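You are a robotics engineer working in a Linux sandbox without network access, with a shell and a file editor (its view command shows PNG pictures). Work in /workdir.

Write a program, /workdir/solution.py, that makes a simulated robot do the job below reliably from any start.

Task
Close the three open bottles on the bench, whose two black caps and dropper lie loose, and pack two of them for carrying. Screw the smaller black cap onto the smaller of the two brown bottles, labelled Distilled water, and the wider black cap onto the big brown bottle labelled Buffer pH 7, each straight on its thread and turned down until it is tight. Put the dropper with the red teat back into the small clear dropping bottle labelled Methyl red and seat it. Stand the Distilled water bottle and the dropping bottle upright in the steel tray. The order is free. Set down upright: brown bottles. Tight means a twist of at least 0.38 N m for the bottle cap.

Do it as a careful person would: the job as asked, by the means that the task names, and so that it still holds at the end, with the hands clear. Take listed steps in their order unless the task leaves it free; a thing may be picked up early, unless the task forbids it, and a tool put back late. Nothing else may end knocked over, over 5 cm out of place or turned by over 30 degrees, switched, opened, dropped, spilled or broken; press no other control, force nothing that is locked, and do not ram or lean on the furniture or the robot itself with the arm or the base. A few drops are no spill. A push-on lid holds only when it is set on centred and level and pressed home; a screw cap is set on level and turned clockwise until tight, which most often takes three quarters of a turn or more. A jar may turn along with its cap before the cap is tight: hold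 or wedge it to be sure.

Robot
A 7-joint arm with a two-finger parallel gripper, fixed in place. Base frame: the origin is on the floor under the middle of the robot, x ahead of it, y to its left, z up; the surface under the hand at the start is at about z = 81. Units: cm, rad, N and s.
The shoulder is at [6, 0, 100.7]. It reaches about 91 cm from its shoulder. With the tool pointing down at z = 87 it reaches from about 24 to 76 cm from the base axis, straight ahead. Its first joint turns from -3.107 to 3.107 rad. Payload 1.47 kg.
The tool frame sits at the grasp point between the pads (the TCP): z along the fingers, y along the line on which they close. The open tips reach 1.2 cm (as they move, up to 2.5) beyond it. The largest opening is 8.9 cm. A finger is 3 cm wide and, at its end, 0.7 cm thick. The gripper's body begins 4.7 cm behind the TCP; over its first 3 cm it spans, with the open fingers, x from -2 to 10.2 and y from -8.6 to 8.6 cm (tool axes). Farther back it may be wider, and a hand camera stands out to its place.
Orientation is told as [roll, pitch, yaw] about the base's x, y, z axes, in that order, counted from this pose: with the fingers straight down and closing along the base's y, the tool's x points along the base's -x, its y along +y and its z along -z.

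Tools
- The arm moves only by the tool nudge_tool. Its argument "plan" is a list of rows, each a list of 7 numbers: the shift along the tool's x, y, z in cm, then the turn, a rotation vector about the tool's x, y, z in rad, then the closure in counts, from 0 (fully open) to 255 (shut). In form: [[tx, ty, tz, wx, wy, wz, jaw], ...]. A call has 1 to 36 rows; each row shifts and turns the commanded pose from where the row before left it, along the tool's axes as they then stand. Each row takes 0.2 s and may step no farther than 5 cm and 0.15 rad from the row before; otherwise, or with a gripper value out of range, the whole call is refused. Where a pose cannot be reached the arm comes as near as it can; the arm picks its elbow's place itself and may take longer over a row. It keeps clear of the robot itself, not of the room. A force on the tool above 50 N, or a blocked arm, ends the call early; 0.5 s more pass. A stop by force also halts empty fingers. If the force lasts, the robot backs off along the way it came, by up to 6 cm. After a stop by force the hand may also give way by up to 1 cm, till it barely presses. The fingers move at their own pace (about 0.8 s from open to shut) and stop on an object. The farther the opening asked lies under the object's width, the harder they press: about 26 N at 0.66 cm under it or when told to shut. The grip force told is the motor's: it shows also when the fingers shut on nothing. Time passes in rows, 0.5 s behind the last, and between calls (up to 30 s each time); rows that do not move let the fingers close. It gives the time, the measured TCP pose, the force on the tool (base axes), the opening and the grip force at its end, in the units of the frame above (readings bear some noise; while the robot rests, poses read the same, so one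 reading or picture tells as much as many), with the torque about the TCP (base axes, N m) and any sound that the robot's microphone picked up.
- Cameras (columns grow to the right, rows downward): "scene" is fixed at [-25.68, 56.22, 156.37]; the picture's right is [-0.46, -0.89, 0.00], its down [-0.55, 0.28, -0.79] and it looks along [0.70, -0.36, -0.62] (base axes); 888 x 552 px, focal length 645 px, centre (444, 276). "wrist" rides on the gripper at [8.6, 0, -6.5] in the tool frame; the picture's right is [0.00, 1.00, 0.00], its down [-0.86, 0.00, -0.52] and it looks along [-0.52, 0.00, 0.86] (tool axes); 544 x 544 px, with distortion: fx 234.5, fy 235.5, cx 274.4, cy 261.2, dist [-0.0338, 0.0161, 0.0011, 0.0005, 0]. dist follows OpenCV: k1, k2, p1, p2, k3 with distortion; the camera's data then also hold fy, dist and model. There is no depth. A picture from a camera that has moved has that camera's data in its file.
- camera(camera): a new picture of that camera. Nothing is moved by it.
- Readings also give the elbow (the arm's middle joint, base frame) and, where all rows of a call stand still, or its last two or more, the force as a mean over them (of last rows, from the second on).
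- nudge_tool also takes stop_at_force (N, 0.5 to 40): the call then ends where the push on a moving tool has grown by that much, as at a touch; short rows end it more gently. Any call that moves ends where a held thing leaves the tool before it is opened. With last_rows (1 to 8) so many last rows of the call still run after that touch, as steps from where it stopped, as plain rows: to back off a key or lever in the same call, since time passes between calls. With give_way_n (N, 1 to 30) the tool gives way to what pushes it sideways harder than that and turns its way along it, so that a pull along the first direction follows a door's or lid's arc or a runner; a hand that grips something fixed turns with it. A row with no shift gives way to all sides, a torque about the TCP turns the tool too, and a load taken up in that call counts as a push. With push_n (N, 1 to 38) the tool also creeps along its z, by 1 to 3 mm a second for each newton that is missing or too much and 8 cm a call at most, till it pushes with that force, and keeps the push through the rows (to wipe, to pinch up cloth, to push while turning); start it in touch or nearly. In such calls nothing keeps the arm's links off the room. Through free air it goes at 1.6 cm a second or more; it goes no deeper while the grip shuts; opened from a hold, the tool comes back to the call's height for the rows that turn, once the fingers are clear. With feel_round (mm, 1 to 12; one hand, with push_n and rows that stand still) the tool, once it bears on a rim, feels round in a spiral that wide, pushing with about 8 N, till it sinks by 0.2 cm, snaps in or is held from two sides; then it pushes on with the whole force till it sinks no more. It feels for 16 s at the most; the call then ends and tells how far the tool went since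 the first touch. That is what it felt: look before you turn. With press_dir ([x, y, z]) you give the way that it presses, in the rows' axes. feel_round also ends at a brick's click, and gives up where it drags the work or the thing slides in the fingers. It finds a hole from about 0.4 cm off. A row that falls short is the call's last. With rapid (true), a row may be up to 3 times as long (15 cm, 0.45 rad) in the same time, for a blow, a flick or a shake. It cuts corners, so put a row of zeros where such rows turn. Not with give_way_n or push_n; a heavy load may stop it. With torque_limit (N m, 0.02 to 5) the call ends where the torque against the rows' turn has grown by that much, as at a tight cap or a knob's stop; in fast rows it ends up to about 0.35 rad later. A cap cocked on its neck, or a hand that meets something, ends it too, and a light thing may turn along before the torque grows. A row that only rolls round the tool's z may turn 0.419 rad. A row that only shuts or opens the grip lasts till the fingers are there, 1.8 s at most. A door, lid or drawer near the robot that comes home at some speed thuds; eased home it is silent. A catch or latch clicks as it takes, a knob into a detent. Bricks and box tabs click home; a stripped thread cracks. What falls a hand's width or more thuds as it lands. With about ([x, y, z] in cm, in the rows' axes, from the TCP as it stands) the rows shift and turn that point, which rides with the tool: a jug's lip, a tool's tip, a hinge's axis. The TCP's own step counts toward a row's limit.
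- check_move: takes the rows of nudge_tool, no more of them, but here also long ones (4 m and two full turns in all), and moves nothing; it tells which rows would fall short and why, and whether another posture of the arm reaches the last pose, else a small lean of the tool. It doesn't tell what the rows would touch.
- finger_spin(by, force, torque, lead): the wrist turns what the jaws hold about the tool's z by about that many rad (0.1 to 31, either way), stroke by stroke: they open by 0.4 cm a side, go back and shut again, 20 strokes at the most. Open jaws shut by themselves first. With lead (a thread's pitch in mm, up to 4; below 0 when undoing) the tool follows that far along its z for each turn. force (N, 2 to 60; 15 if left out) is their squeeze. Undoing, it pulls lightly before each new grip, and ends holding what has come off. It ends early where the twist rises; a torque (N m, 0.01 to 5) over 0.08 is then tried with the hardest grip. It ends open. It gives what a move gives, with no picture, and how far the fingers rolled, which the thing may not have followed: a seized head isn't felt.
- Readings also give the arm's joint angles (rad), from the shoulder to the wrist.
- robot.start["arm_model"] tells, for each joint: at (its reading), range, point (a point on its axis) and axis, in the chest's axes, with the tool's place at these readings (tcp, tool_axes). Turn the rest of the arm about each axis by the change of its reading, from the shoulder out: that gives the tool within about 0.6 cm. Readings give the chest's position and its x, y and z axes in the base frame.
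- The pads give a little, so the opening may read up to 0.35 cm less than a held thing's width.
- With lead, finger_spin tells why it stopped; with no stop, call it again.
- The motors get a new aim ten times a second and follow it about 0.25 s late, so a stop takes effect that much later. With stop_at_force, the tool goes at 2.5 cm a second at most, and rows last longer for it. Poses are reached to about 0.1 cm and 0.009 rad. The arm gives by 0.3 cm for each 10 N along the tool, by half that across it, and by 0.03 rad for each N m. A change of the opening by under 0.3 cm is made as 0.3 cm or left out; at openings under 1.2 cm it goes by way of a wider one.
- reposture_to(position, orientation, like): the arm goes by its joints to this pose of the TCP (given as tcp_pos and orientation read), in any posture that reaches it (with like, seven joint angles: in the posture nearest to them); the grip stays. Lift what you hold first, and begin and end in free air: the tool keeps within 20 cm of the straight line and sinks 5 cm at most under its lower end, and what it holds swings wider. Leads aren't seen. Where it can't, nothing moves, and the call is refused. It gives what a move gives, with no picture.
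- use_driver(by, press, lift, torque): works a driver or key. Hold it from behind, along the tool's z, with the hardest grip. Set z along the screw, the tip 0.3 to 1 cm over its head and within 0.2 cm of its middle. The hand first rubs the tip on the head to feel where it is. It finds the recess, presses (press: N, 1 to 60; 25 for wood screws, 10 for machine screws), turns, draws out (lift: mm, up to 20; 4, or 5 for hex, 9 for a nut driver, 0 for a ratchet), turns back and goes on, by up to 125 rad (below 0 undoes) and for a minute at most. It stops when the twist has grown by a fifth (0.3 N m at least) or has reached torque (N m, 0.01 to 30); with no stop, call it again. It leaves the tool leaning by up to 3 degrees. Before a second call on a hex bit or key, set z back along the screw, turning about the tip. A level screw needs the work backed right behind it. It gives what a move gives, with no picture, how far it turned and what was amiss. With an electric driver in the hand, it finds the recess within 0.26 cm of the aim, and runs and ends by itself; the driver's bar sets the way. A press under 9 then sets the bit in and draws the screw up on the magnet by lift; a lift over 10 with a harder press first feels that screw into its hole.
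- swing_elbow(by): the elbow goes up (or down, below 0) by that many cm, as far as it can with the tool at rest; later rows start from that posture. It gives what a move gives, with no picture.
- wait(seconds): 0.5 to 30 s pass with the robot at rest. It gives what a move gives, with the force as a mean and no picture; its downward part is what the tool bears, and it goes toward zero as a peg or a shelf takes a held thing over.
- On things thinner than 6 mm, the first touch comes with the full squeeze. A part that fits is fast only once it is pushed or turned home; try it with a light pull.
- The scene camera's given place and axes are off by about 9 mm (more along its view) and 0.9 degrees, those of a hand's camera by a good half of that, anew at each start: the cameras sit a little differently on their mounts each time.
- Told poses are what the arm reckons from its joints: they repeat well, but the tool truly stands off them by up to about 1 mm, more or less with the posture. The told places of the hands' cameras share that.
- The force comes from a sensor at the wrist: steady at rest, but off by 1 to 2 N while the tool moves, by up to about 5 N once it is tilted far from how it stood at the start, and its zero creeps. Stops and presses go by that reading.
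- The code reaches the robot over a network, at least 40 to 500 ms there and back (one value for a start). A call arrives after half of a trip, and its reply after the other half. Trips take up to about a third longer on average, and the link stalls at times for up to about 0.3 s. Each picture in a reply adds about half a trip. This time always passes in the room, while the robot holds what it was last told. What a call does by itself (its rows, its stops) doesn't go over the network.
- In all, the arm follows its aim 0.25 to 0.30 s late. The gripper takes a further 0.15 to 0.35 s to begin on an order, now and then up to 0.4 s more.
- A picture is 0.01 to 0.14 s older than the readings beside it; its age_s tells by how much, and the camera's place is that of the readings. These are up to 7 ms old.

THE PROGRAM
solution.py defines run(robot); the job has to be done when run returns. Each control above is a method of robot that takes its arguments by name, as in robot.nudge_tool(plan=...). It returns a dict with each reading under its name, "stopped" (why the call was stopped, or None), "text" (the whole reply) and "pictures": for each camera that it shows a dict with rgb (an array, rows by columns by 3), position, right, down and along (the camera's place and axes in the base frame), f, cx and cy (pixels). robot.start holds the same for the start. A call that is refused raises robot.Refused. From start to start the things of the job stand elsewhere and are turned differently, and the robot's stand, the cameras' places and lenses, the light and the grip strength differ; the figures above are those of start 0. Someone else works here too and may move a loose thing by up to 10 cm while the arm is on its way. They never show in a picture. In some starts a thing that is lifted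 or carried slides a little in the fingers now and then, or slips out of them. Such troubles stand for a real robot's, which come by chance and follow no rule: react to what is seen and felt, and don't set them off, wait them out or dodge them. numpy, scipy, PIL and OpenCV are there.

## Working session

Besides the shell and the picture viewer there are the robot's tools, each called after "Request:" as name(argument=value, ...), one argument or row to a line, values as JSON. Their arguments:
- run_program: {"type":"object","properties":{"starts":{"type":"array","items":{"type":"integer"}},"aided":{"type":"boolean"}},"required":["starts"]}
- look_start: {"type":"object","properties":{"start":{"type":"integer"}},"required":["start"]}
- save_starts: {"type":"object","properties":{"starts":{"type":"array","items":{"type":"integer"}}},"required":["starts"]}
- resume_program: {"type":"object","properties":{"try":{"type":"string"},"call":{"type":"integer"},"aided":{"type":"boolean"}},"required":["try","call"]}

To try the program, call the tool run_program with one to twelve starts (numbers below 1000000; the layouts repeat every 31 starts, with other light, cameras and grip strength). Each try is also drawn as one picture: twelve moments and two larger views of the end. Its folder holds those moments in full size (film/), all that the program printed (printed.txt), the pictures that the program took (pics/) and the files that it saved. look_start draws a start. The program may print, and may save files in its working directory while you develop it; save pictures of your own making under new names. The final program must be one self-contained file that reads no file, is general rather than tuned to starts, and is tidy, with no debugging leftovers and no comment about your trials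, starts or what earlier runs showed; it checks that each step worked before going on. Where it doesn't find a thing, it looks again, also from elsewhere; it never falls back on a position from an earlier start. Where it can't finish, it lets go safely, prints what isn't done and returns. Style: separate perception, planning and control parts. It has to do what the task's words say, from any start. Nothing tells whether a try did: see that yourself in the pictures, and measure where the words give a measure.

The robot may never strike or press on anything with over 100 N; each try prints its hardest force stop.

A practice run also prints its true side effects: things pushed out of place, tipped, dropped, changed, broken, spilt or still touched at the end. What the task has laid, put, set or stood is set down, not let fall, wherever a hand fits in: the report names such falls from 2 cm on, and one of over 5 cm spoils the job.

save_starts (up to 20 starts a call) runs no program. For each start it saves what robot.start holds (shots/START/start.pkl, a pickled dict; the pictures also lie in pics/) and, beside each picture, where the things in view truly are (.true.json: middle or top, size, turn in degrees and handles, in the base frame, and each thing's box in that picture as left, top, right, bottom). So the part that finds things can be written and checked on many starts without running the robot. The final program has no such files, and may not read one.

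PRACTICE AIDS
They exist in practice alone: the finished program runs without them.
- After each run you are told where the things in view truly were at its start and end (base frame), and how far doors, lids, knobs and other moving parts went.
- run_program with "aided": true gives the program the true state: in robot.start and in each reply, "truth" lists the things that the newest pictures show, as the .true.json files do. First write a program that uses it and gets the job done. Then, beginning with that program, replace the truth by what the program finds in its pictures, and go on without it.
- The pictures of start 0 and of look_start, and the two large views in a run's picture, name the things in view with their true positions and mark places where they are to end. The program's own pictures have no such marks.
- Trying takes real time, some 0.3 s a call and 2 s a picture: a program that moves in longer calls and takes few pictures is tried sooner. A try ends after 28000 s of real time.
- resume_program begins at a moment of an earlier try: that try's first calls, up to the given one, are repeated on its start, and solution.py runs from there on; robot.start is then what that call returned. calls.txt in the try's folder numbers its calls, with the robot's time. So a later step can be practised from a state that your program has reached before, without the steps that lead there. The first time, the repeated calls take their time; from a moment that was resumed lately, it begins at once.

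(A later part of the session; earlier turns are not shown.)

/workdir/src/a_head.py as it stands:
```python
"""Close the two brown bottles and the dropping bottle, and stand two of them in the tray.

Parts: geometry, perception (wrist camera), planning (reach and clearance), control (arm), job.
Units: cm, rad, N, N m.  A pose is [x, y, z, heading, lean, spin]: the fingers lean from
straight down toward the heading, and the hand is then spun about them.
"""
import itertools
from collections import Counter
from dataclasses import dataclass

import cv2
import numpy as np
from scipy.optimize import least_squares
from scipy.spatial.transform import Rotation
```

```bash
cd /workdir && python dev/t_plan.py 2>&1 | cut -c1-200; grep -l MOVED runs/*/log.txt
```

```text
0 cap -0.8/1.9 | screw ok r44 | cap 0.8/0.9 | screw ok r61 | drop 4.8 ins -1.0 | Dis l0.0 h7.0 rm13.7 | drop 4.8 ins 1.0 | dro l0.0 h7.0 rm3.4 0.9s
1 cap -0.8/1.8 | screw ok r45 | cap 1.0/0.9 | screw ok r63 | drop 2.5 ins -1.0 | Dis l0.2 h7.1 rm12.9 | drop 2.5 ins 1.0 | dro l0.0 h7.1 rm2.8 0.8s
2 cap -0.8/1.7 | screw ok r51 | cap 1.0/0.8 | screw NONE r75 | drop 4.6 ins 1.0 | Dis l0.2 h7.2 rm13.8 | drop 4.6 ins 1.0 | dro l0.0 h7.2 rm2.8 0.8s
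3 cap -0.8/2.0 | screw ok r43 | cap 0.8/0.8 | screw ok r53 | drop 4.7 ins 1.0 | Dis l0.2 h7.1 rm13.7 | drop 4.7 ins 1.0 | dro l0.4 h7.1 rm2.3 1.3s
4 cap -0.8/1.8 | screw ok r41 | cap 1.0/0.9 | screw NONE r70 | drop 4.9 ins 1.0 | Dis l0.2 h6.9 rm13.8 | drop 4.9 ins 1.0 | dro l0.4 h6.9 rm2.7 0.9s
5 cap -0.8/2.0 | screw ok r35 | cap -2.2/0.9 | screw ok r61 | drop 3.9 ins 1.0 | Dis l0.0 h7.1 rm13.6 | drop 4.7 ins 1.0 | dro l0.0 h7.1 rm3.1 0.9s
6 cap -0.8/1.9 | screw ok r38 | cap 0.8/0.7 | screw ok r46 | drop 4.7 ins 1.0 | Dis l0.0 h7.1 rm8.9 | drop 4.7 ins 1.0 | dro l0.0 h7.1 rm3.4 0.9s
7 cap -0.8/1.9 | screw ok r48 | cap -2.2/1.0 | screw ok r53 | drop 4.9 ins 1.0 | Dis l0.0 h6.9 rm13.6 | drop 4.9 ins 1.0 | dro l0.0 h6.9 rm3.1 0.9s
8 cap -0.8/1.7 | screw ok r40 | cap 1.0/0.9 | screw ok r51 | drop 4.7 ins -1.0 | Dis l0.2 h7.1 rm12.4 | drop 4.7 ins 1.0 | dro l0.0 h7.1 rm2.8 0.8s
9 cap -0.8/1.8 | screw ok r58 | cap -2.2/0.8 | screw ok r43 | drop 4.7 ins 1.0 | Dis l0.0 h7.1 rm13.0 | drop 4.7 ins 1.0 | dro l0.0 h7.1 rm3.3 0.9s
10 cap -0.8/2.0 | screw ok r37 | cap -2.2/0.9 | screw ok r56 | drop 4.7 ins 1.0 | Dis l0.0 h7.1 rm8.7 | drop 4.7 ins 1.0 | dro l0.0 h7.1 rm3.1 1.0s
11 cap -0.8/1.7 | screw ok r36 | cap 1.0/0.9 | screw NONE r66 | drop 4.7 ins -1.0 | Dis l0.0 h7.1 rm9.2 | drop 4.7 ins 1.0 | dro l0.0 h7.1 rm2.8 0.7s
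12 cap -2.2/1.4 | screw ok r38 | cap 1.0/1.3 | screw ok r46 | drop 3.4 ins 1.0 | Dis l0.0 h7.1 rm13.6 | drop 4.7 ins 1.0 | dro l0.0 h7.1 rm2.7 0.6s
13 cap -0.8/1.7 | screw ok r29 | cap 1.0/0.8 | screw ok r58 | drop 4.1 ins 1.0 | Dis l0.0 h7.1 rm13.6 | drop 4.7 ins 1.0 | dro l0.0 h7.1 rm2.7 0.7s
14 cap -0.8/1.7 | screw ok r31 | cap 1.0/0.9 | screw NONE r67 | drop 0.4 ins 1.0 | Dis l0.0 h7.0 rm13.6 | drop 4.8 ins 1.0 | dro l0.0 h7.0 rm2.7 0.6s
15 cap -0.8/1.9 | screw ok r45 | cap -2.2/1.0 | screw ok r49 | drop 4.7 ins 1.0 | Dis l0.0 h7.1 rm12.4 | drop 4.7 ins 1.0 | dro l0.0 h7.1 rm3.1 0.8s
16 cap 0.8/1.5 | screw ok r45 | cap -2.2/1.3 | screw ok r63 | drop 4.7 ins -1.4 | Dis l0.0 h7.1 rm12.2 | drop 4.7 ins 1.0 | dro l0.0 h7.1 rm3.1 0.5s
17 cap 0.8/1.5 | screw ok r37 | cap -2.2/1.3 | screw ok r54 | drop 4.7 ins 1.4 | Dis l0.0 h7.1 rm13.3 | drop 4.7 ins 1.0 | dro l0.0 h7.1 rm3.1 0.5s
18 cap 0.8/1.5 | screw ok r36 | cap -2.2/1.3 | screw ok r41 | drop 4.7 ins -1.0 | Dis l0.0 h7.1 rm10.7 | drop 4.7 ins 1.0 | dro l0.0 h7.1 rm3.1 0.5s
19 cap -2.2/1.4 | screw ok r54 | cap 1.0/1.3 | screw ok r60 | drop 4.7 ins 1.0 | Dis l0.0 h7.1 rm13.6 | drop 4.7 ins 1.0 | dro l0.0 h7.1 rm2.7 0.6s
20 cap 0.8/1.5 | screw ok r41 | cap -2.2/1.3 | screw ok r54 | drop 2.6 ins 1.0 | Dis l0.0 h7.1 rm13.6 | drop 4.7 ins 1.0 | dro l0.0 h7.1 rm3.1 0.5s
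21 cap -2.4/1.5 | screw ok r50 | cap 0.8/1.2 | screw ok r58 | drop 4.7 ins 1.0 | Dis l0.0 h7.1 rm12.4 | drop 4.7 ins 1.0 | dro l0.0 h7.1 rm3.4 0.5s
22 cap 0.8/1.5 | screw ok r37 | cap -2.2/1.3 | screw ok r43 | drop 4.7 ins -2.0 | Dis l0.0 h7.1 rm10.7 | drop 4.7 ins 1.0 | dro l0.0 h7.1 rm3.1 0.5s
23 cap 0.8/1.5 | screw ok r52 | cap -2.2/1.3 | screw NONE r69 | drop 4.7 ins 1.0 | Dis l0.2 h7.1 rm9.0 | drop 4.7 ins 1.0 | dro l0.4 h7.1 rm2.7 0.8s
24 cap 0.8/1.3 | screw ok r49 | cap 1.0/1.3 | screw ok r64 | drop 4.7 ins -1.0 | Dis l0.2 h7.1 rm12.1 | drop 4.7 ins 1.0 | dro l0.0 h7.1 rm2.8 0.7s
25 cap 0.8/1.5 | screw ok r49 | cap -2.2/1.3 | screw ok r55 | drop 4.7 ins 1.0 | Dis l0.2 h7.1 rm11.4 | drop 4.7 ins 1.0 | dro l0.0 h7.1 rm3.1 0.6s
26 cap -2.2/1.4 | screw ok r42 | cap 1.0/1.2 | screw ok r58 | drop 4.7 ins 1.0 | Dis l0.0 h7.1 rm13.6 | drop 4.7 ins 1.0 | dro l0.0 h7.1 rm2.7 0.6s
27 cap 0.8/1.5 | screw ok r41 | cap -2.2/1.3 | screw ok r49 | drop 4.7 ins 1.0 | Dis l0.0 h7.1 rm13.6 | drop 4.7 ins 1.0 | dro l0.4 h7.1 rm2.7 0.7s
28 cap -2.4/1.4 | screw ok r39 | cap 0.8/1.1 | screw ok r45 | drop 4.7 ins 1.0 | Dis l0.0 h7.1 rm13.6 | drop 4.7 ins 1.0 | dro l0.0 h7.1 rm3.5 0.6s
29 cap -2.2/1.4 | screw ok r38 | cap 1.0/1.2 | screw ok r46 | drop 3.1 ins 1.0 | Dis l0.0 h7.1 rm13.6 | drop 4.7 ins 1.0 | dro l0.0 h7.1 rm2.7 0.6s
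30 cap 0.8/1.5 | screw ok r46 | cap -2.2/1.3 | screw ok r61 | drop 4.7 ins -1.0 | Dis l0.0 h7.1 rm13.5 | drop 4.7 ins 1.0 | dro l0.0 h7.1 rm2.4 0.5s
```

```bash
cd /workdir; ls; ls runs | tail -20; wc -l src/*.py; cat dev/build.sh; cat dev/log.py
```

```text
__pycache__
dev
montage.py
pics
runs
shots
solution.py
src
start0
tools_list.py
view
025_start104
025_start105
025_start106
026_start102
027_start105
028_start105
029_start105
030_start102
030_start105
030_start65
030_start69
031_start69
032_start69
033_start69
035_start102
035_start69
036_start69
037_start102
038_start102
039_start102
   15 src/a_head.py
  145 src/b_geom.py
  144 src/c1_view.py
  233 src/c2_find.py
  164 src/c3_scene.py
  322 src/d_plan.py
  291 src/e_arm.py
  256 src/f_job.py
 1570 total
cd /workdir; cat src/{a_head,b_geom,c1_view,c2_find,c3_scene,d_plan,e_arm,f_job}.py dev/log.py > solution.py; python -m py_compile solution.py


np.set_printoptions(precision=2, suppress=True, linewidth=200)
_log = open('log.txt', 'w')
_print = print
def LOG(*a): _print(*[round(float(x), 2) if isinstance(x, float) else x[:60] if isinstance(x, str) else x for x in a], file=_log, flush=True)
def print(*a):
    _print(*a, file=_log, flush=True)
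    if a[0] != 'TEXT': _print(*a)
import pickle, sys, traceback
def DUMP(job, n):
    sc = job.scene; _print(traceback.format_exc()[-600:], file=_log)
    pickle.dump(dict(bench=sc.bench, mount=sc.mount, places={k: (p.foot, p.heading) for k, p in sc.places.items()}, closed=sc.closed, top=sc.top, bare=sc.bare,
                     clutter=sc.clutter, pose=job.arm.pose, joints=job.arm.joints, hand=job.hand.balls()), open(f'dump{n}.pkl', 'wb'))
def TRUTH(job, grasp):
    if 'truth' not in job.robot.start: return
    tcp, R = read_tool(job.arm.reply)
    for t in job.robot.camera(camera='wrist')['truth']:
        if t['name'] == 'dropper': LOG('truth', t['tilt'], (np.array(t['centre']) - tcp) @ R, 'nominal', grasp.load[7])
```

```bash
cd /workdir; cat src/a_head.py src/b_geom.py src/c1_view.py
```

```text
"""Close the two brown bottles and the dropping bottle, and stand two of them in the tray.

Parts: geometry, perception (wrist camera), planning (reach and clearance), control (arm), job.
Units: cm, rad, N, N m.  A pose is [x, y, z, heading, lean, spin]: the fingers lean from
straight down toward the heading, and the hand is then spun about them.
"""
import itertools
from collections import Counter
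from dataclasses import dataclass

import cv2
import numpy as np
from scipy.optimize import least_squares
from scipy.spatial.transform import Rotation


# ======================================================================================
# Geometry
# ======================================================================================

UP = np.array([0.0, 0.0, 1.0])
SHOULDER = np.array([6.0, 0.0])
READ_ZERO = np.diag([-1.0, 1.0, -1.0])      # tool axes at which the orientation reads zero
MAX_OPENING = 8.89
TRAVEL_LEAN = 0.75                          # the hand changes its heading only while it leans no more than this


class Trouble(Exception):
    """A step did not work out."""


def rot_z(angle):
    c, s = np.cos(angle), np.sin(angle)
    return np.array([[c, -s, 0.0], [s, c, 0.0], [0.0, 0.0, 1.0]])


def rotvec(matrix):
    return Rotation.from_matrix(matrix).as_rotvec()


def unit(angle):
    return np.array([np.cos(angle), np.sin(angle)])


def wrap(angle):
    return (angle + np.pi) % (2 * np.pi) - np.pi


def azimuth(point):
    return float(np.arctan2(point[1] - SHOULDER[1], point[0] - SHOULDER[0]))


def radius(point):
    return float(np.linalg.norm(point[:2] - SHOULDER))


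def frame(pose):
    """Tool axes (columns, base frame) of a pose."""
    c, s = np.cos(pose[4]), np.sin(pose[4])
    return rot_z(pose[3]) @ np.array([[c, 0.0, s], [0.0, -1.0, 0.0], [s, 0.0, -c]]) @ rot_z(pose[5])


def pose_with(point, in_tool, heading, lean, spin):
    """The pose that brings the point `in_tool` of the hand to `point`."""
    pose = np.array([0.0, 0.0, 0.0, heading, lean, spin])
    pose[:3] = np.asarray(point) - frame(pose) @ np.asarray(in_tool)
    return pose


def shifted(pose, shift):
    return np.r_[pose[:3] + shift, pose[3:]]


def spun(pose, spin):
    return np.r_[pose[:5], spin]


def read_tool(reply):
    """Measured TCP and tool axes."""
    axes = Rotation.from_euler("xyz", reply["orientation"]).as_matrix() @ READ_ZERO
    return np.array(reply["tcp_pos"], float), axes


def tip_reach(opening):
    """How far the finger tips stand beyond the TCP."""
    return float(np.interp(opening, [2.3, 3.3, 4.4, 5.4, 7.2, 8.9], [2.5, 2.45, 2.37, 2.2, 1.81, 1.24]))


def hand_balls(opening):
    """The hand as balls [x, y, z, r] in the tool frame."""
    tip, half = tip_reach(opening), opening / 2
    balls = [(8.4, 0, -7.3, 2.4), (5.0, 0, -9.5, 2.0), (0, 0, -14, 4.2), (0, 0, -18, 4.4),
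             (0, 0, -22, 4.6), (0, 0, -26, 4.8), (0, 0, -6.7, 2.0)]
    for side in (-1, 1):
        balls += [(0, side * 3.0, -6.7, 2.0), (0, side * 1.5, -10.2, 3.75),
                  (0, side * (half + 1.9), tip - 6.1, 1.8), (0, side * (half / 2 + 2.8), tip - 8.4, 1.9),
                  (0, side * (half + 1.3), tip - 4.4, 1.5)]
        balls += [(x, side * (half + 0.35), tip - 0.4, 0.4) for x in (-1.1, 0, 1.1)]
        balls += [(x, side * (half + 0.5), tip - 1.5, 0.6) for x in (-0.95, 0.95)]
        balls += [(x, side * (half + 0.8), tip - 2.8, 0.9) for x in (-0.7, 0.7)]
    return np.array(balls, float)


class Chain:
    """Forward and inverse kinematics from the robot's own arm model."""

    def __init__(self, start):
        model, chest = start["arm_model"], np.array(start["chest position"])
        self.home = np.array(model["at"])
        self.limits = np.array(model["range"])
        self.points = np.array(model["point"]) + chest
        self.axes = np.array([np.array(a) / np.linalg.norm(a) for a in model["axis"]])
        self.tcp = np.array(model["tcp"]) + chest
        self.tool = Rotation.from_matrix(np.array(model["tool_axes"]).T).as_matrix()
        self.cross = [np.cross(np.eye(3), a) for a in self.axes]
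        self.square = [k @ k for k in self.cross]

    def forward(self, joints):
        """TCP, tool axes, and each joint's point and axis."""
        turn, shift = np.eye(3), np.zeros(3)
        points, axes = np.empty((7, 3)), np.empty((7, 3))
        for i, angle in enumerate(joints - self.home):
            points[i], axes[i] = turn @ self.points[i] + shift, turn @ self.axes[i]
            turn = turn @ (np.eye(3) + np.sin(angle) * self.cross[i] + (1 - np.cos(angle)) * self.square[i])
            shift = points[i] - turn @ self.points[i]
        return turn @ self.tcp + shift, turn @ self.tool, points, axes

    def solve(self, pose, joints=None):
        """Joint angles for a pose, near `joints` or else with the elbow up; None if out of reach."""
        if joints is None:
            plain = np.r_[pose[:4], min(pose[4], TRAVEL_LEAN), 0.0]
            joints = np.array([azimuth(pose), 0.2, 0.0, 1.4, 0.0, 1.2 - plain[4],
                               (azimuth(pose) - pose[3]) * np.cos(plain[4])])
            for share in (0.0, 0.35, 0.7, 1.0):         # lean and spin bit by bit, as the arm will
                joints = None if joints is None else self.solve(plain + share * (pose - plain), joints)
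            return joints
        goal = frame(pose)
        for _ in range(40):
            tcp, tool, points, axes = self.forward(joints)
            error = np.r_[pose[:3] - tcp, 25 * rotvec(goal @ tool.T)]
            if np.linalg.norm(error) < 0.05:
                return joints
            jacobian = np.vstack([np.cross(axes, tcp - points).T, 25 * axes.T])
            step = jacobian.T @ np.linalg.solve(jacobian @ jacobian.T + 2 * np.eye(6), error)
            joints = joints + step * min(1.0, 0.4 / np.abs(step).max())
        return None

    def can_bend(self, joints, spare):
        """Whether the bending joints keep within their range, with the elbow short of straight."""
        low, high = self.limits[1::2].T
        return bool(np.all((low + spare < joints[1::2]) & (joints[1::2] < high - spare)) and joints[3] > 0.3 + spare)

    def balls(self, joints):
        """Forearm and wrist as balls [x, y, z, r] in the base frame."""
        _, _, points, axes = self.forward(joints)
        wrist = points[5]
        balls = [[*(wrist - axes[4] * back), r] for back, r in ((5, 7.5), (11, 6.5), (17, 5.5), (23, 5.5))]
        balls += [[*(wrist + axes[5] * side), 5.5] for side in (-4, 4)]
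        return np.array(balls + [[*points[3], 8.0]])


# ======================================================================================
# Perception
# ======================================================================================

BENCH_GUESS = 81.0
WORK_AREA = (-20.0, -30.0, 90.0, 90.0)      # x, y from; x, y to


def floor_grid(area, step):
    """Points [x, y] of a grid over an area, as rows (y) by columns (x)."""
    return np.stack(np.meshgrid(np.arange(area[0], area[2], step), np.arange(area[1], area[3], step)), axis=-1)


def at_height(points, z):
    return np.concatenate([points, np.broadcast_to(z, points.shape[:-1])[..., None]], axis=-1)


def blur(image, sigma):
    return cv2.GaussianBlur(image, (0, 0), sigma)


def white_level(rgb):
    """The colour of the bright parts of the room, which are white or grey."""
    pixels = rgb.reshape(-1, 3).astype(np.float32)
    low, high = np.percentile(pixels.sum(axis=1), [80, 97])
    return np.median(pixels[(low <= pixels.sum(axis=1)) & (pixels.sum(axis=1) <= high)], axis=0)


class View:
    """A wrist picture with its camera; `mount` corrects the told camera (turn, shift, focal scale)."""

    def __init__(self, reply, mount, white, load):
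        self.told = reply["pictures"]["wrist"]
        self.tcp, self.tool = read_tool(reply)
        self.remount(mount)
        self.colour = np.log(self.told["rgb"].astype(np.float32) * (180.0 / white) + 10.0)
        self.grey = self.colour.mean(axis=2)
        smooth = blur(self.colour, 0.8)
        self.slope = np.dstack([cv2.Sobel(smooth, -1, dx, 1 - dx, scale=0.125) for dx in (1, 0)])
        self.free = self.mask_hand(np.vstack([hand_balls(reply["width"]), load]))

    def remount(self, mount):
        told = np.array([self.told["right"], self.told["down"], self.told["along"]])
        self.axes = Rotation.from_rotvec(mount[:3]).as_matrix() @ told
        self.place = np.array(self.told["position"]) + mount[3:6] @ told
        self.focal = np.array([self.told["f"], self.told.get("fy", self.told["f"])]) * (1 + mount[6])
        self.centre = np.array([self.told["cx"], self.told["cy"]])

    def mask_hand(self, balls):
        """1 where the picture shows the room, 0 where the hand or its load is in the way."""
        free = np.ones(self.grey.shape, np.float32)
        free[int(self.centre[1] + 0.74 * self.focal[1]):] = 0
        for ball in balls[balls[:, 2] > -7]:
            centre = self.tcp + self.tool @ ball[:3]
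            size = self.focal[0] * (ball[3] + 0.8) / np.linalg.norm(centre - self.place)
            cv2.circle(free, tuple(int(v) for v in self.pixels(centre)), int(1.15 * size), 0, -1)
        return free

    def distort(self, flat):
        k1, k2, p1, p2, k3 = self.told.get("dist", np.zeros(5))
        x, y = flat[..., 0], flat[..., 1]
        rr = x * x + y * y
        radial = 1 + rr * (k1 + rr * (k2 + rr * k3))
        return np.stack([x * radial + 2 * p1 * x * y + p2 * (rr + 2 * x * x),
                         y * radial + p1 * (rr + 2 * y * y) + 2 * p2 * x * y], axis=-1)

    def pixels(self, points):
        seen = (points - self.place) @ self.axes.T
        flat = np.clip(seen[..., :2] / np.maximum(seen[..., 2:], 1e-3), -2.0, 2.0)
        return self.distort(flat) * self.focal + self.centre

    def on_plane(self, pixels, z):
        """Where the rays of these pixels meet the level z."""
        flat = bent = (pixels - self.centre) / self.focal
        for _ in range(4):
            flat = flat + bent - self.distort(flat)
        rays = at_height(flat, 1.0) @ self.axes
        return self.place[:2] + rays[..., :2] * (z - self.place[2]) / rays[..., 2:]

    @staticmethod
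    def read(image, pixels):
        """Image values at pixels; zero outside the picture."""
        count, shape = pixels[..., 0].size, pixels.shape[:-1] + image.shape[2:]
        places = np.resize(pixels.astype(np.float32), (count // 1024 + 1, 1024, 2))
        values = cv2.remap(image, places, None, cv2.INTER_LINEAR)
        return values.reshape((-1,) + image.shape[2:])[:count].reshape(shape)

    def sees(self, pixels):
        return self.read(self.free, pixels) > 0.99


def bench_matches(views, bench, reach):
    """Pixel pairs that show the same patch of the bench top in two views."""
    step, half = 0.16, 14
    grid = at_height(floor_grid(WORK_AREA, step), bench)
    maps = []
    for view in views:
        pixels = view.pixels(grid)
        grey = view.read(view.grey, pixels)
        near = np.linalg.norm(grid - view.place, axis=2) < 1.7 * (view.place[2] - bench)
        usable = cv2.erode((view.sees(pixels) & near).astype(np.uint8), np.ones((2 * half + 9,) * 2, np.uint8))
        maps.append((np.clip(blur(grey, 1.0) - blur(grey, 5.0), -0.08, 0.08), usable))
    matches, wide = [], half + reach
    for i, j in itertools.combinations(range(len(views)), 2):
        both = (maps[i][1] & maps[j][1])[wide:-wide:2 * half, wide:-wide:2 * half]
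        found = []
        for row, col in np.argwhere(both) * 2 * half + wide:
            fit = cv2.matchTemplate(maps[j][0][row - wide:row + wide + 1, col - wide:col + wide + 1],
                                    maps[i][0][row - half:row + half + 1, col - half:col + half + 1],
                                    cv2.TM_CCOEFF_NORMED)
            r, c = np.unravel_index(np.argmax(fit), fit.shape)
            if fit[r, c] > 0.6 and 0 < r < 2 * reach and 0 < c < 2 * reach:
                shift = np.array([c + peak_offset(*fit[r, c - 1:c + 2]), r + peak_offset(*fit[r - 1:r + 2, c])])
                found.append((grid[row, col], grid[row, col] + np.r_[(shift - reach) * step, 0.0]))
        if found:
            found = np.array(found)
            matches.append((i, views[i].pixels(found[:, 0]), j, views[j].pixels(found[:, 1])))
    return matches


def peak_offset(before, peak, after):
    return 0.5 * (after - before) / np.maximum(2 * peak - before - after, 1e-9)


def calibrate(views):
    """The camera's true mount and the bench height that make the views agree on the bench top."""
    spread = np.array([0.01, 0.01, 0.01, 0.5, 0.5, 0.5, 0.005, 0.5])
    first = values = np.r_[np.zeros(7), BENCH_GUESS]

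    def misfit(values, matches):
        for view in views:
            view.remount(values)
        gaps = [views[i].on_plane(a, values[7]) - views[j].on_plane(b, values[7]) for i, a, j, b in matches]
        return np.r_[np.concatenate(gaps).ravel(), 0.1 * (values - first) / spread]

    for reach, scale in ((18, 0.4), (5, 0.1), (4, 0.06)):
        matches = bench_matches(views, values[7], reach)
        if sum(len(match[1]) for match in matches) < 30:
            raise Trouble("the camera could not be calibrated")
        values = least_squares(misfit, values, args=(matches,), loss="cauchy", f_scale=scale, x_scale=spread).x
        misfit(values, matches)
    return values[:7], float(values[7])
```

```bash
cd /workdir; cat src/f_job.py
```

```text
# ======================================================================================
# Job
# ======================================================================================

TRIES = 6


def planned(plan, what):
    if plan is None:
        raise Trouble(f"there is no room to {what}")
    return plan


class Job:
    """Looks at the bench, does the next step that is open, and looks again."""

    def __init__(self, robot):
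        self.robot, self.scene = robot, Scene()
        self.chain, self.arm = Chain(robot.start), Arm(robot)
        self.planner, self.hand = Planner(self.chain, self.scene), Hand(self.arm)
        self.white, self.calibrated = white_level(robot.start["pictures"]["wrist"]["rgb"]), False
        self.failures = Counter()       # for each step; None stands for getting clear and looking round
        self.fast = set()               # bottles whose lid is known to be tight or seated
        self.clear_height = 0.0         # from here up, the hand is clear of what it works on

    def astray(self):
        """How far each joint is from the posture with the elbow up."""
        usual = self.chain.solve(self.arm.pose)
        return np.zeros(7) if usual is None else np.abs(self.arm.joints - usual)

    def go(self, goal):
        """Move through free air; the dropper goes low and slowly."""
        arm, hand = self.arm, self.hand
        if self.astray()[0] > 0.35:
            arm.raise_elbow()
        LOG('go', arm.joints, self.astray().max(), goal)
        gently = hand.grasp is not None and hand.grasp.name == DROPPER
        poses = self.planner.route(arm.pose, arm.joints, goal, hand.balls(), low=gently)
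        stop = arm.follow(polyline([arm.pose] + poses, 1.5) if gently else poses)
        self.clear_height = 0.0
        if hand.grasp is not None:
            hand.check_hold()
        if stop:
            raise Trouble(f"the arm was stopped on its way: {stop}")

    def unwind(self):
        """Bring an arm that has wound itself up back to its usual posture, high over the bench."""
        if self.arm.pose is not None:
            if self.astray()[4] < 1.5:
                return
            LOG('UNWIND', self.arm.joints)
            self.go(self.planner.raised(self.arm.pose, HOME[2], False))
        self.arm.reposture(HOME, self.chain.solve(HOME))

    def view(self):
        return View(self.arm.picture(), self.scene.mount, self.white, self.hand.load())

    def views_from(self, poses):
        views = []
        for pose in poses:
            self.go(pose)
            views.append(self.view())
        return views

    def survey(self):
        """Find everything; where something is missing, look from other places as well."""
        scene, views = self.scene, []
        loose = scene.loose_lids() - ({self.hand.grasp.name} if self.hand.grasp else set())
        self.unwind()
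        for shift in (0.0, 0.25, -0.25):
            views += self.views_from(survey_poses(shift))
            if not self.calibrated:
                scene.mount, scene.bench = calibrate(views)
                self.calibrated = True
                LOG('calib', scene.mount * 100, scene.bench)
            scene.survey(views, loose)
            if scene.places.keys() >= {TRAY, *LID_OF, *loose}:
                return
            LOG('MISSING', {TRAY, *LID_OF, *loose} - scene.places.keys())

    def locate(self, name):
        """Measure a thing's place from close by, and search for it if it has been moved."""
        for _ in range(3):
            old = self.scene.foot(name)
            new = self.scene.measure(name, self.views_from(self.planner.close_ups(name, self.hand.balls())))
            if new is not None and np.linalg.norm(new.foot - old) < 1.0:
                self.scene.places[name] = new
                return
            LOG('MOVED', name)
            self.survey()
        raise Trouble(f"the {name} could not be located")

    def approach(self, name, hover):
        """Go to just over a thing and see that it is still there."""
        self.go(hover)
        self.clear_height = hover[2]
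        if not self.scene.still_there(name, [self.view()]):
            raise Trouble(f"the {name} is no longer where it was")

    def take(self, grasp):
        self.arm.set_opening(grasp.opening)
        self.approach(grasp.name, grasp.hover)
        self.hand.take(grasp)

    def lift_lid(self, grasp):
        self.take(grasp)
        del self.scene.places[grasp.name]
        self.arm.move(grasp.hover, step=1.0)
        self.hand.check_hold()

    def move_thing(self, name, goal):
        """Carry an upright thing to a place; if that fails, bring it back."""
        grasp, poses = planned(self.planner.carry(name, goal), f"carry the {name}")
        self.take(grasp)
        try:
            self.hand.carry(poses)
        except Trouble:
            self.clear_height = self.arm.tcp[2] + grasp.rise
            if self.hand.holds():
                here = int(np.argmin([np.linalg.norm(pose[:2] - self.arm.tcp[:2]) for pose in poses]))
                self.hand.carry([shifted(pose, 2.0 * UP) for pose in poses[here::-1]] + [grasp.pose])
            raise
        self.scene.places[name] = Place(goal)

    def make_room(self, name, plan):
        """If there is no plan for a thing where it stands, move it to the nearest spot that has one."""
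        if plan() is not None:
            return
        self.locate(name)
        home = self.scene.places[name]
        for spot in self.planner.spare_spots(name):
            self.scene.places[name] = Place(spot + np.r_[2.0 * unit(azimuth(spot)), 0.0])
            works = plan() is not None
            self.scene.places[name] = home
            if works and self.planner.carry(name, spot) is not None:
                LOG('RELOCATE', name, home.foot, spot)
                return self.move_thing(name, spot)
        raise Trouble(f"there is no better spot for the {name}")

    def screw_cap(self, bottle):
        arm, hand, planner, cap = self.arm, self.hand, self.planner, LID_OF[bottle]
        self.make_room(bottle, lambda: planner.screw_pose(bottle))
        if bottle not in self.scene.closed:
            self.locate(cap)
            centring, grasp = planned(planner.cap_grasps(cap), f"take the {cap}")
            self.take(centring)
            hand.let_go()
            arm.rise(centring.rise)
            self.lift_lid(grasp)
        self.locate(bottle)
        rim = planned(planner.screw_pose(bottle), f"screw on the {cap}")
        if bottle in self.scene.closed:
            self.take(planner.screw_grasp(bottle, rim))
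        else:
            self.approach(bottle, shifted(rim, 2.0 * UP))
            hand.set_cap_on(rim)
            self.scene.closed.add(bottle)
        pose = np.r_[arm.tcp[:2], rim[2] - CAP_DEPTH, rim[3:]]
        hand.run_down(pose)
        if not any(hand.tighten(pose, hand.TWIST[bottle]) for _ in range(3)):
            raise Trouble(f"the {cap} did not get tight")
        self.fast.add(bottle)

    def insert_dropper(self, bottle):
        arm, hand, planner = self.arm, self.hand, self.planner
        self.make_room(bottle, lambda: planner.insertion(dropper_load()))
        self.locate(bottle)
        self.locate(DROPPER)
        grasp = planned(planner.dropper_grasp(), "take the dropper")
        hover = shifted(planned(planner.insertion(grasp.load), "put in the dropper"), 10.0 * UP)
        self.lift_lid(grasp)
        arm.move(planner.inward(arm.pose, hand.balls()), step=1.0)
        LOG('inward', arm.tcp - grasp.pose[:3], self.scene.from_edge(np.array([grasp.pose[:2], arm.tcp[:2]])))
        hand.check_hold()
        views = self.views_from(planner.beside(hover, hand.balls()) + [hover])
        TRUTH(self, grasp)
        load = fit_held_dropper(views, grasp.load)
        if load is None:
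            raise Trouble("the dropper hangs askew in the fingers")
        if not self.scene.vial_below(views[-1]):
            raise Trouble(f"the {bottle} is no longer where it was")
        LOG('load', load[7], load[-1])
        seat = planned(planner.insertion(load), "put in the dropper")
        self.go(shifted(seat, 9.0 * UP))
        self.clear_height = hover[2]
        if not hand.seat_dropper(seat):
            raise Trouble("the dropper did not snap in")
        self.scene.closed.add(bottle)
        self.fast.add(bottle)

    def pack(self, bottle):
        self.locate(bottle)
        self.move_thing(bottle, self.planner.tray_spot(bottle))

    def rise_clear(self):
        if self.arm.tcp[2] < self.clear_height - 0.3:
            self.arm.rise(self.clear_height - self.arm.tcp[2])

    def withdraw(self):
        """Put back a lid that is not on its bottle, let go, and rise clear."""
        hand, grasp = self.hand, self.hand.grasp
        loose = grasp and grasp.name in self.scene.loose_lids()
        if loose and hand.holds():
            self.rise_clear()
            self.go(self.planner.lead_in(grasp, hand.balls()))
            hand.put_back()
        elif grasp:
            hand.let_go()
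        self.rise_clear()

    def open_steps(self):
        scene = self.scene
        packed = {name for name in (WATER, VIAL) if name in scene.places and scene.in_tray(scene.foot(name), 4.0)}
        steps = ((self.screw_cap, WATER, self.fast), (self.screw_cap, BUFFER, self.fast), (self.pack, WATER, packed),
                 (self.insert_dropper, VIAL, self.fast), (self.pack, VIAL, packed))
        return [(step, name) for step, name, done in steps if name not in done]

    def next_step(self):
        """The first open step that is ready; one that keeps failing lets the others go first."""
        ready = [(step, name) for step, name in self.open_steps()
                 if (step != self.pack or name in self.fast) and self.failures[step, name] < TRIES]
        return min(ready, key=lambda pair: self.failures[pair] // 3, default=None)

    def run(self):
        while self.failures[None] < TRIES:
            work = None
            try:
                self.withdraw()
                self.survey()
                work = self.next_step()
                if work is None:
                    break
                step, name = work
                LOG('==', step.__name__, name, self.arm.reply['t'])
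                step(name)
            except Trouble as trouble:
                print(f"Looking again: {trouble}.", self.arm.reply['t'])
                DUMP(self, sum(self.failures.values()))
                self.failures[work] += 1
        else:
            self.let_go_safely()
        left = [f"{step.__name__.replace('_', ' ')} ({name})" for step, name in self.open_steps()]
        print("Not done: " + ", ".join(left) if left else "All done.", self.arm.reply['t'])

    def let_go_safely(self):
        """Lower whatever is still held until it rests, open the fingers and rise."""
        if self.hand.holds():
            self.arm.rise(self.scene.bench - self.arm.tcp[2], step=0.5, stop_at_force=5.0)
        self.arm.set_opening(MAX_OPENING)
        self.arm.rise(8.0, stop_at_force=10.0)


def run(robot):
    Job(robot).run()
```

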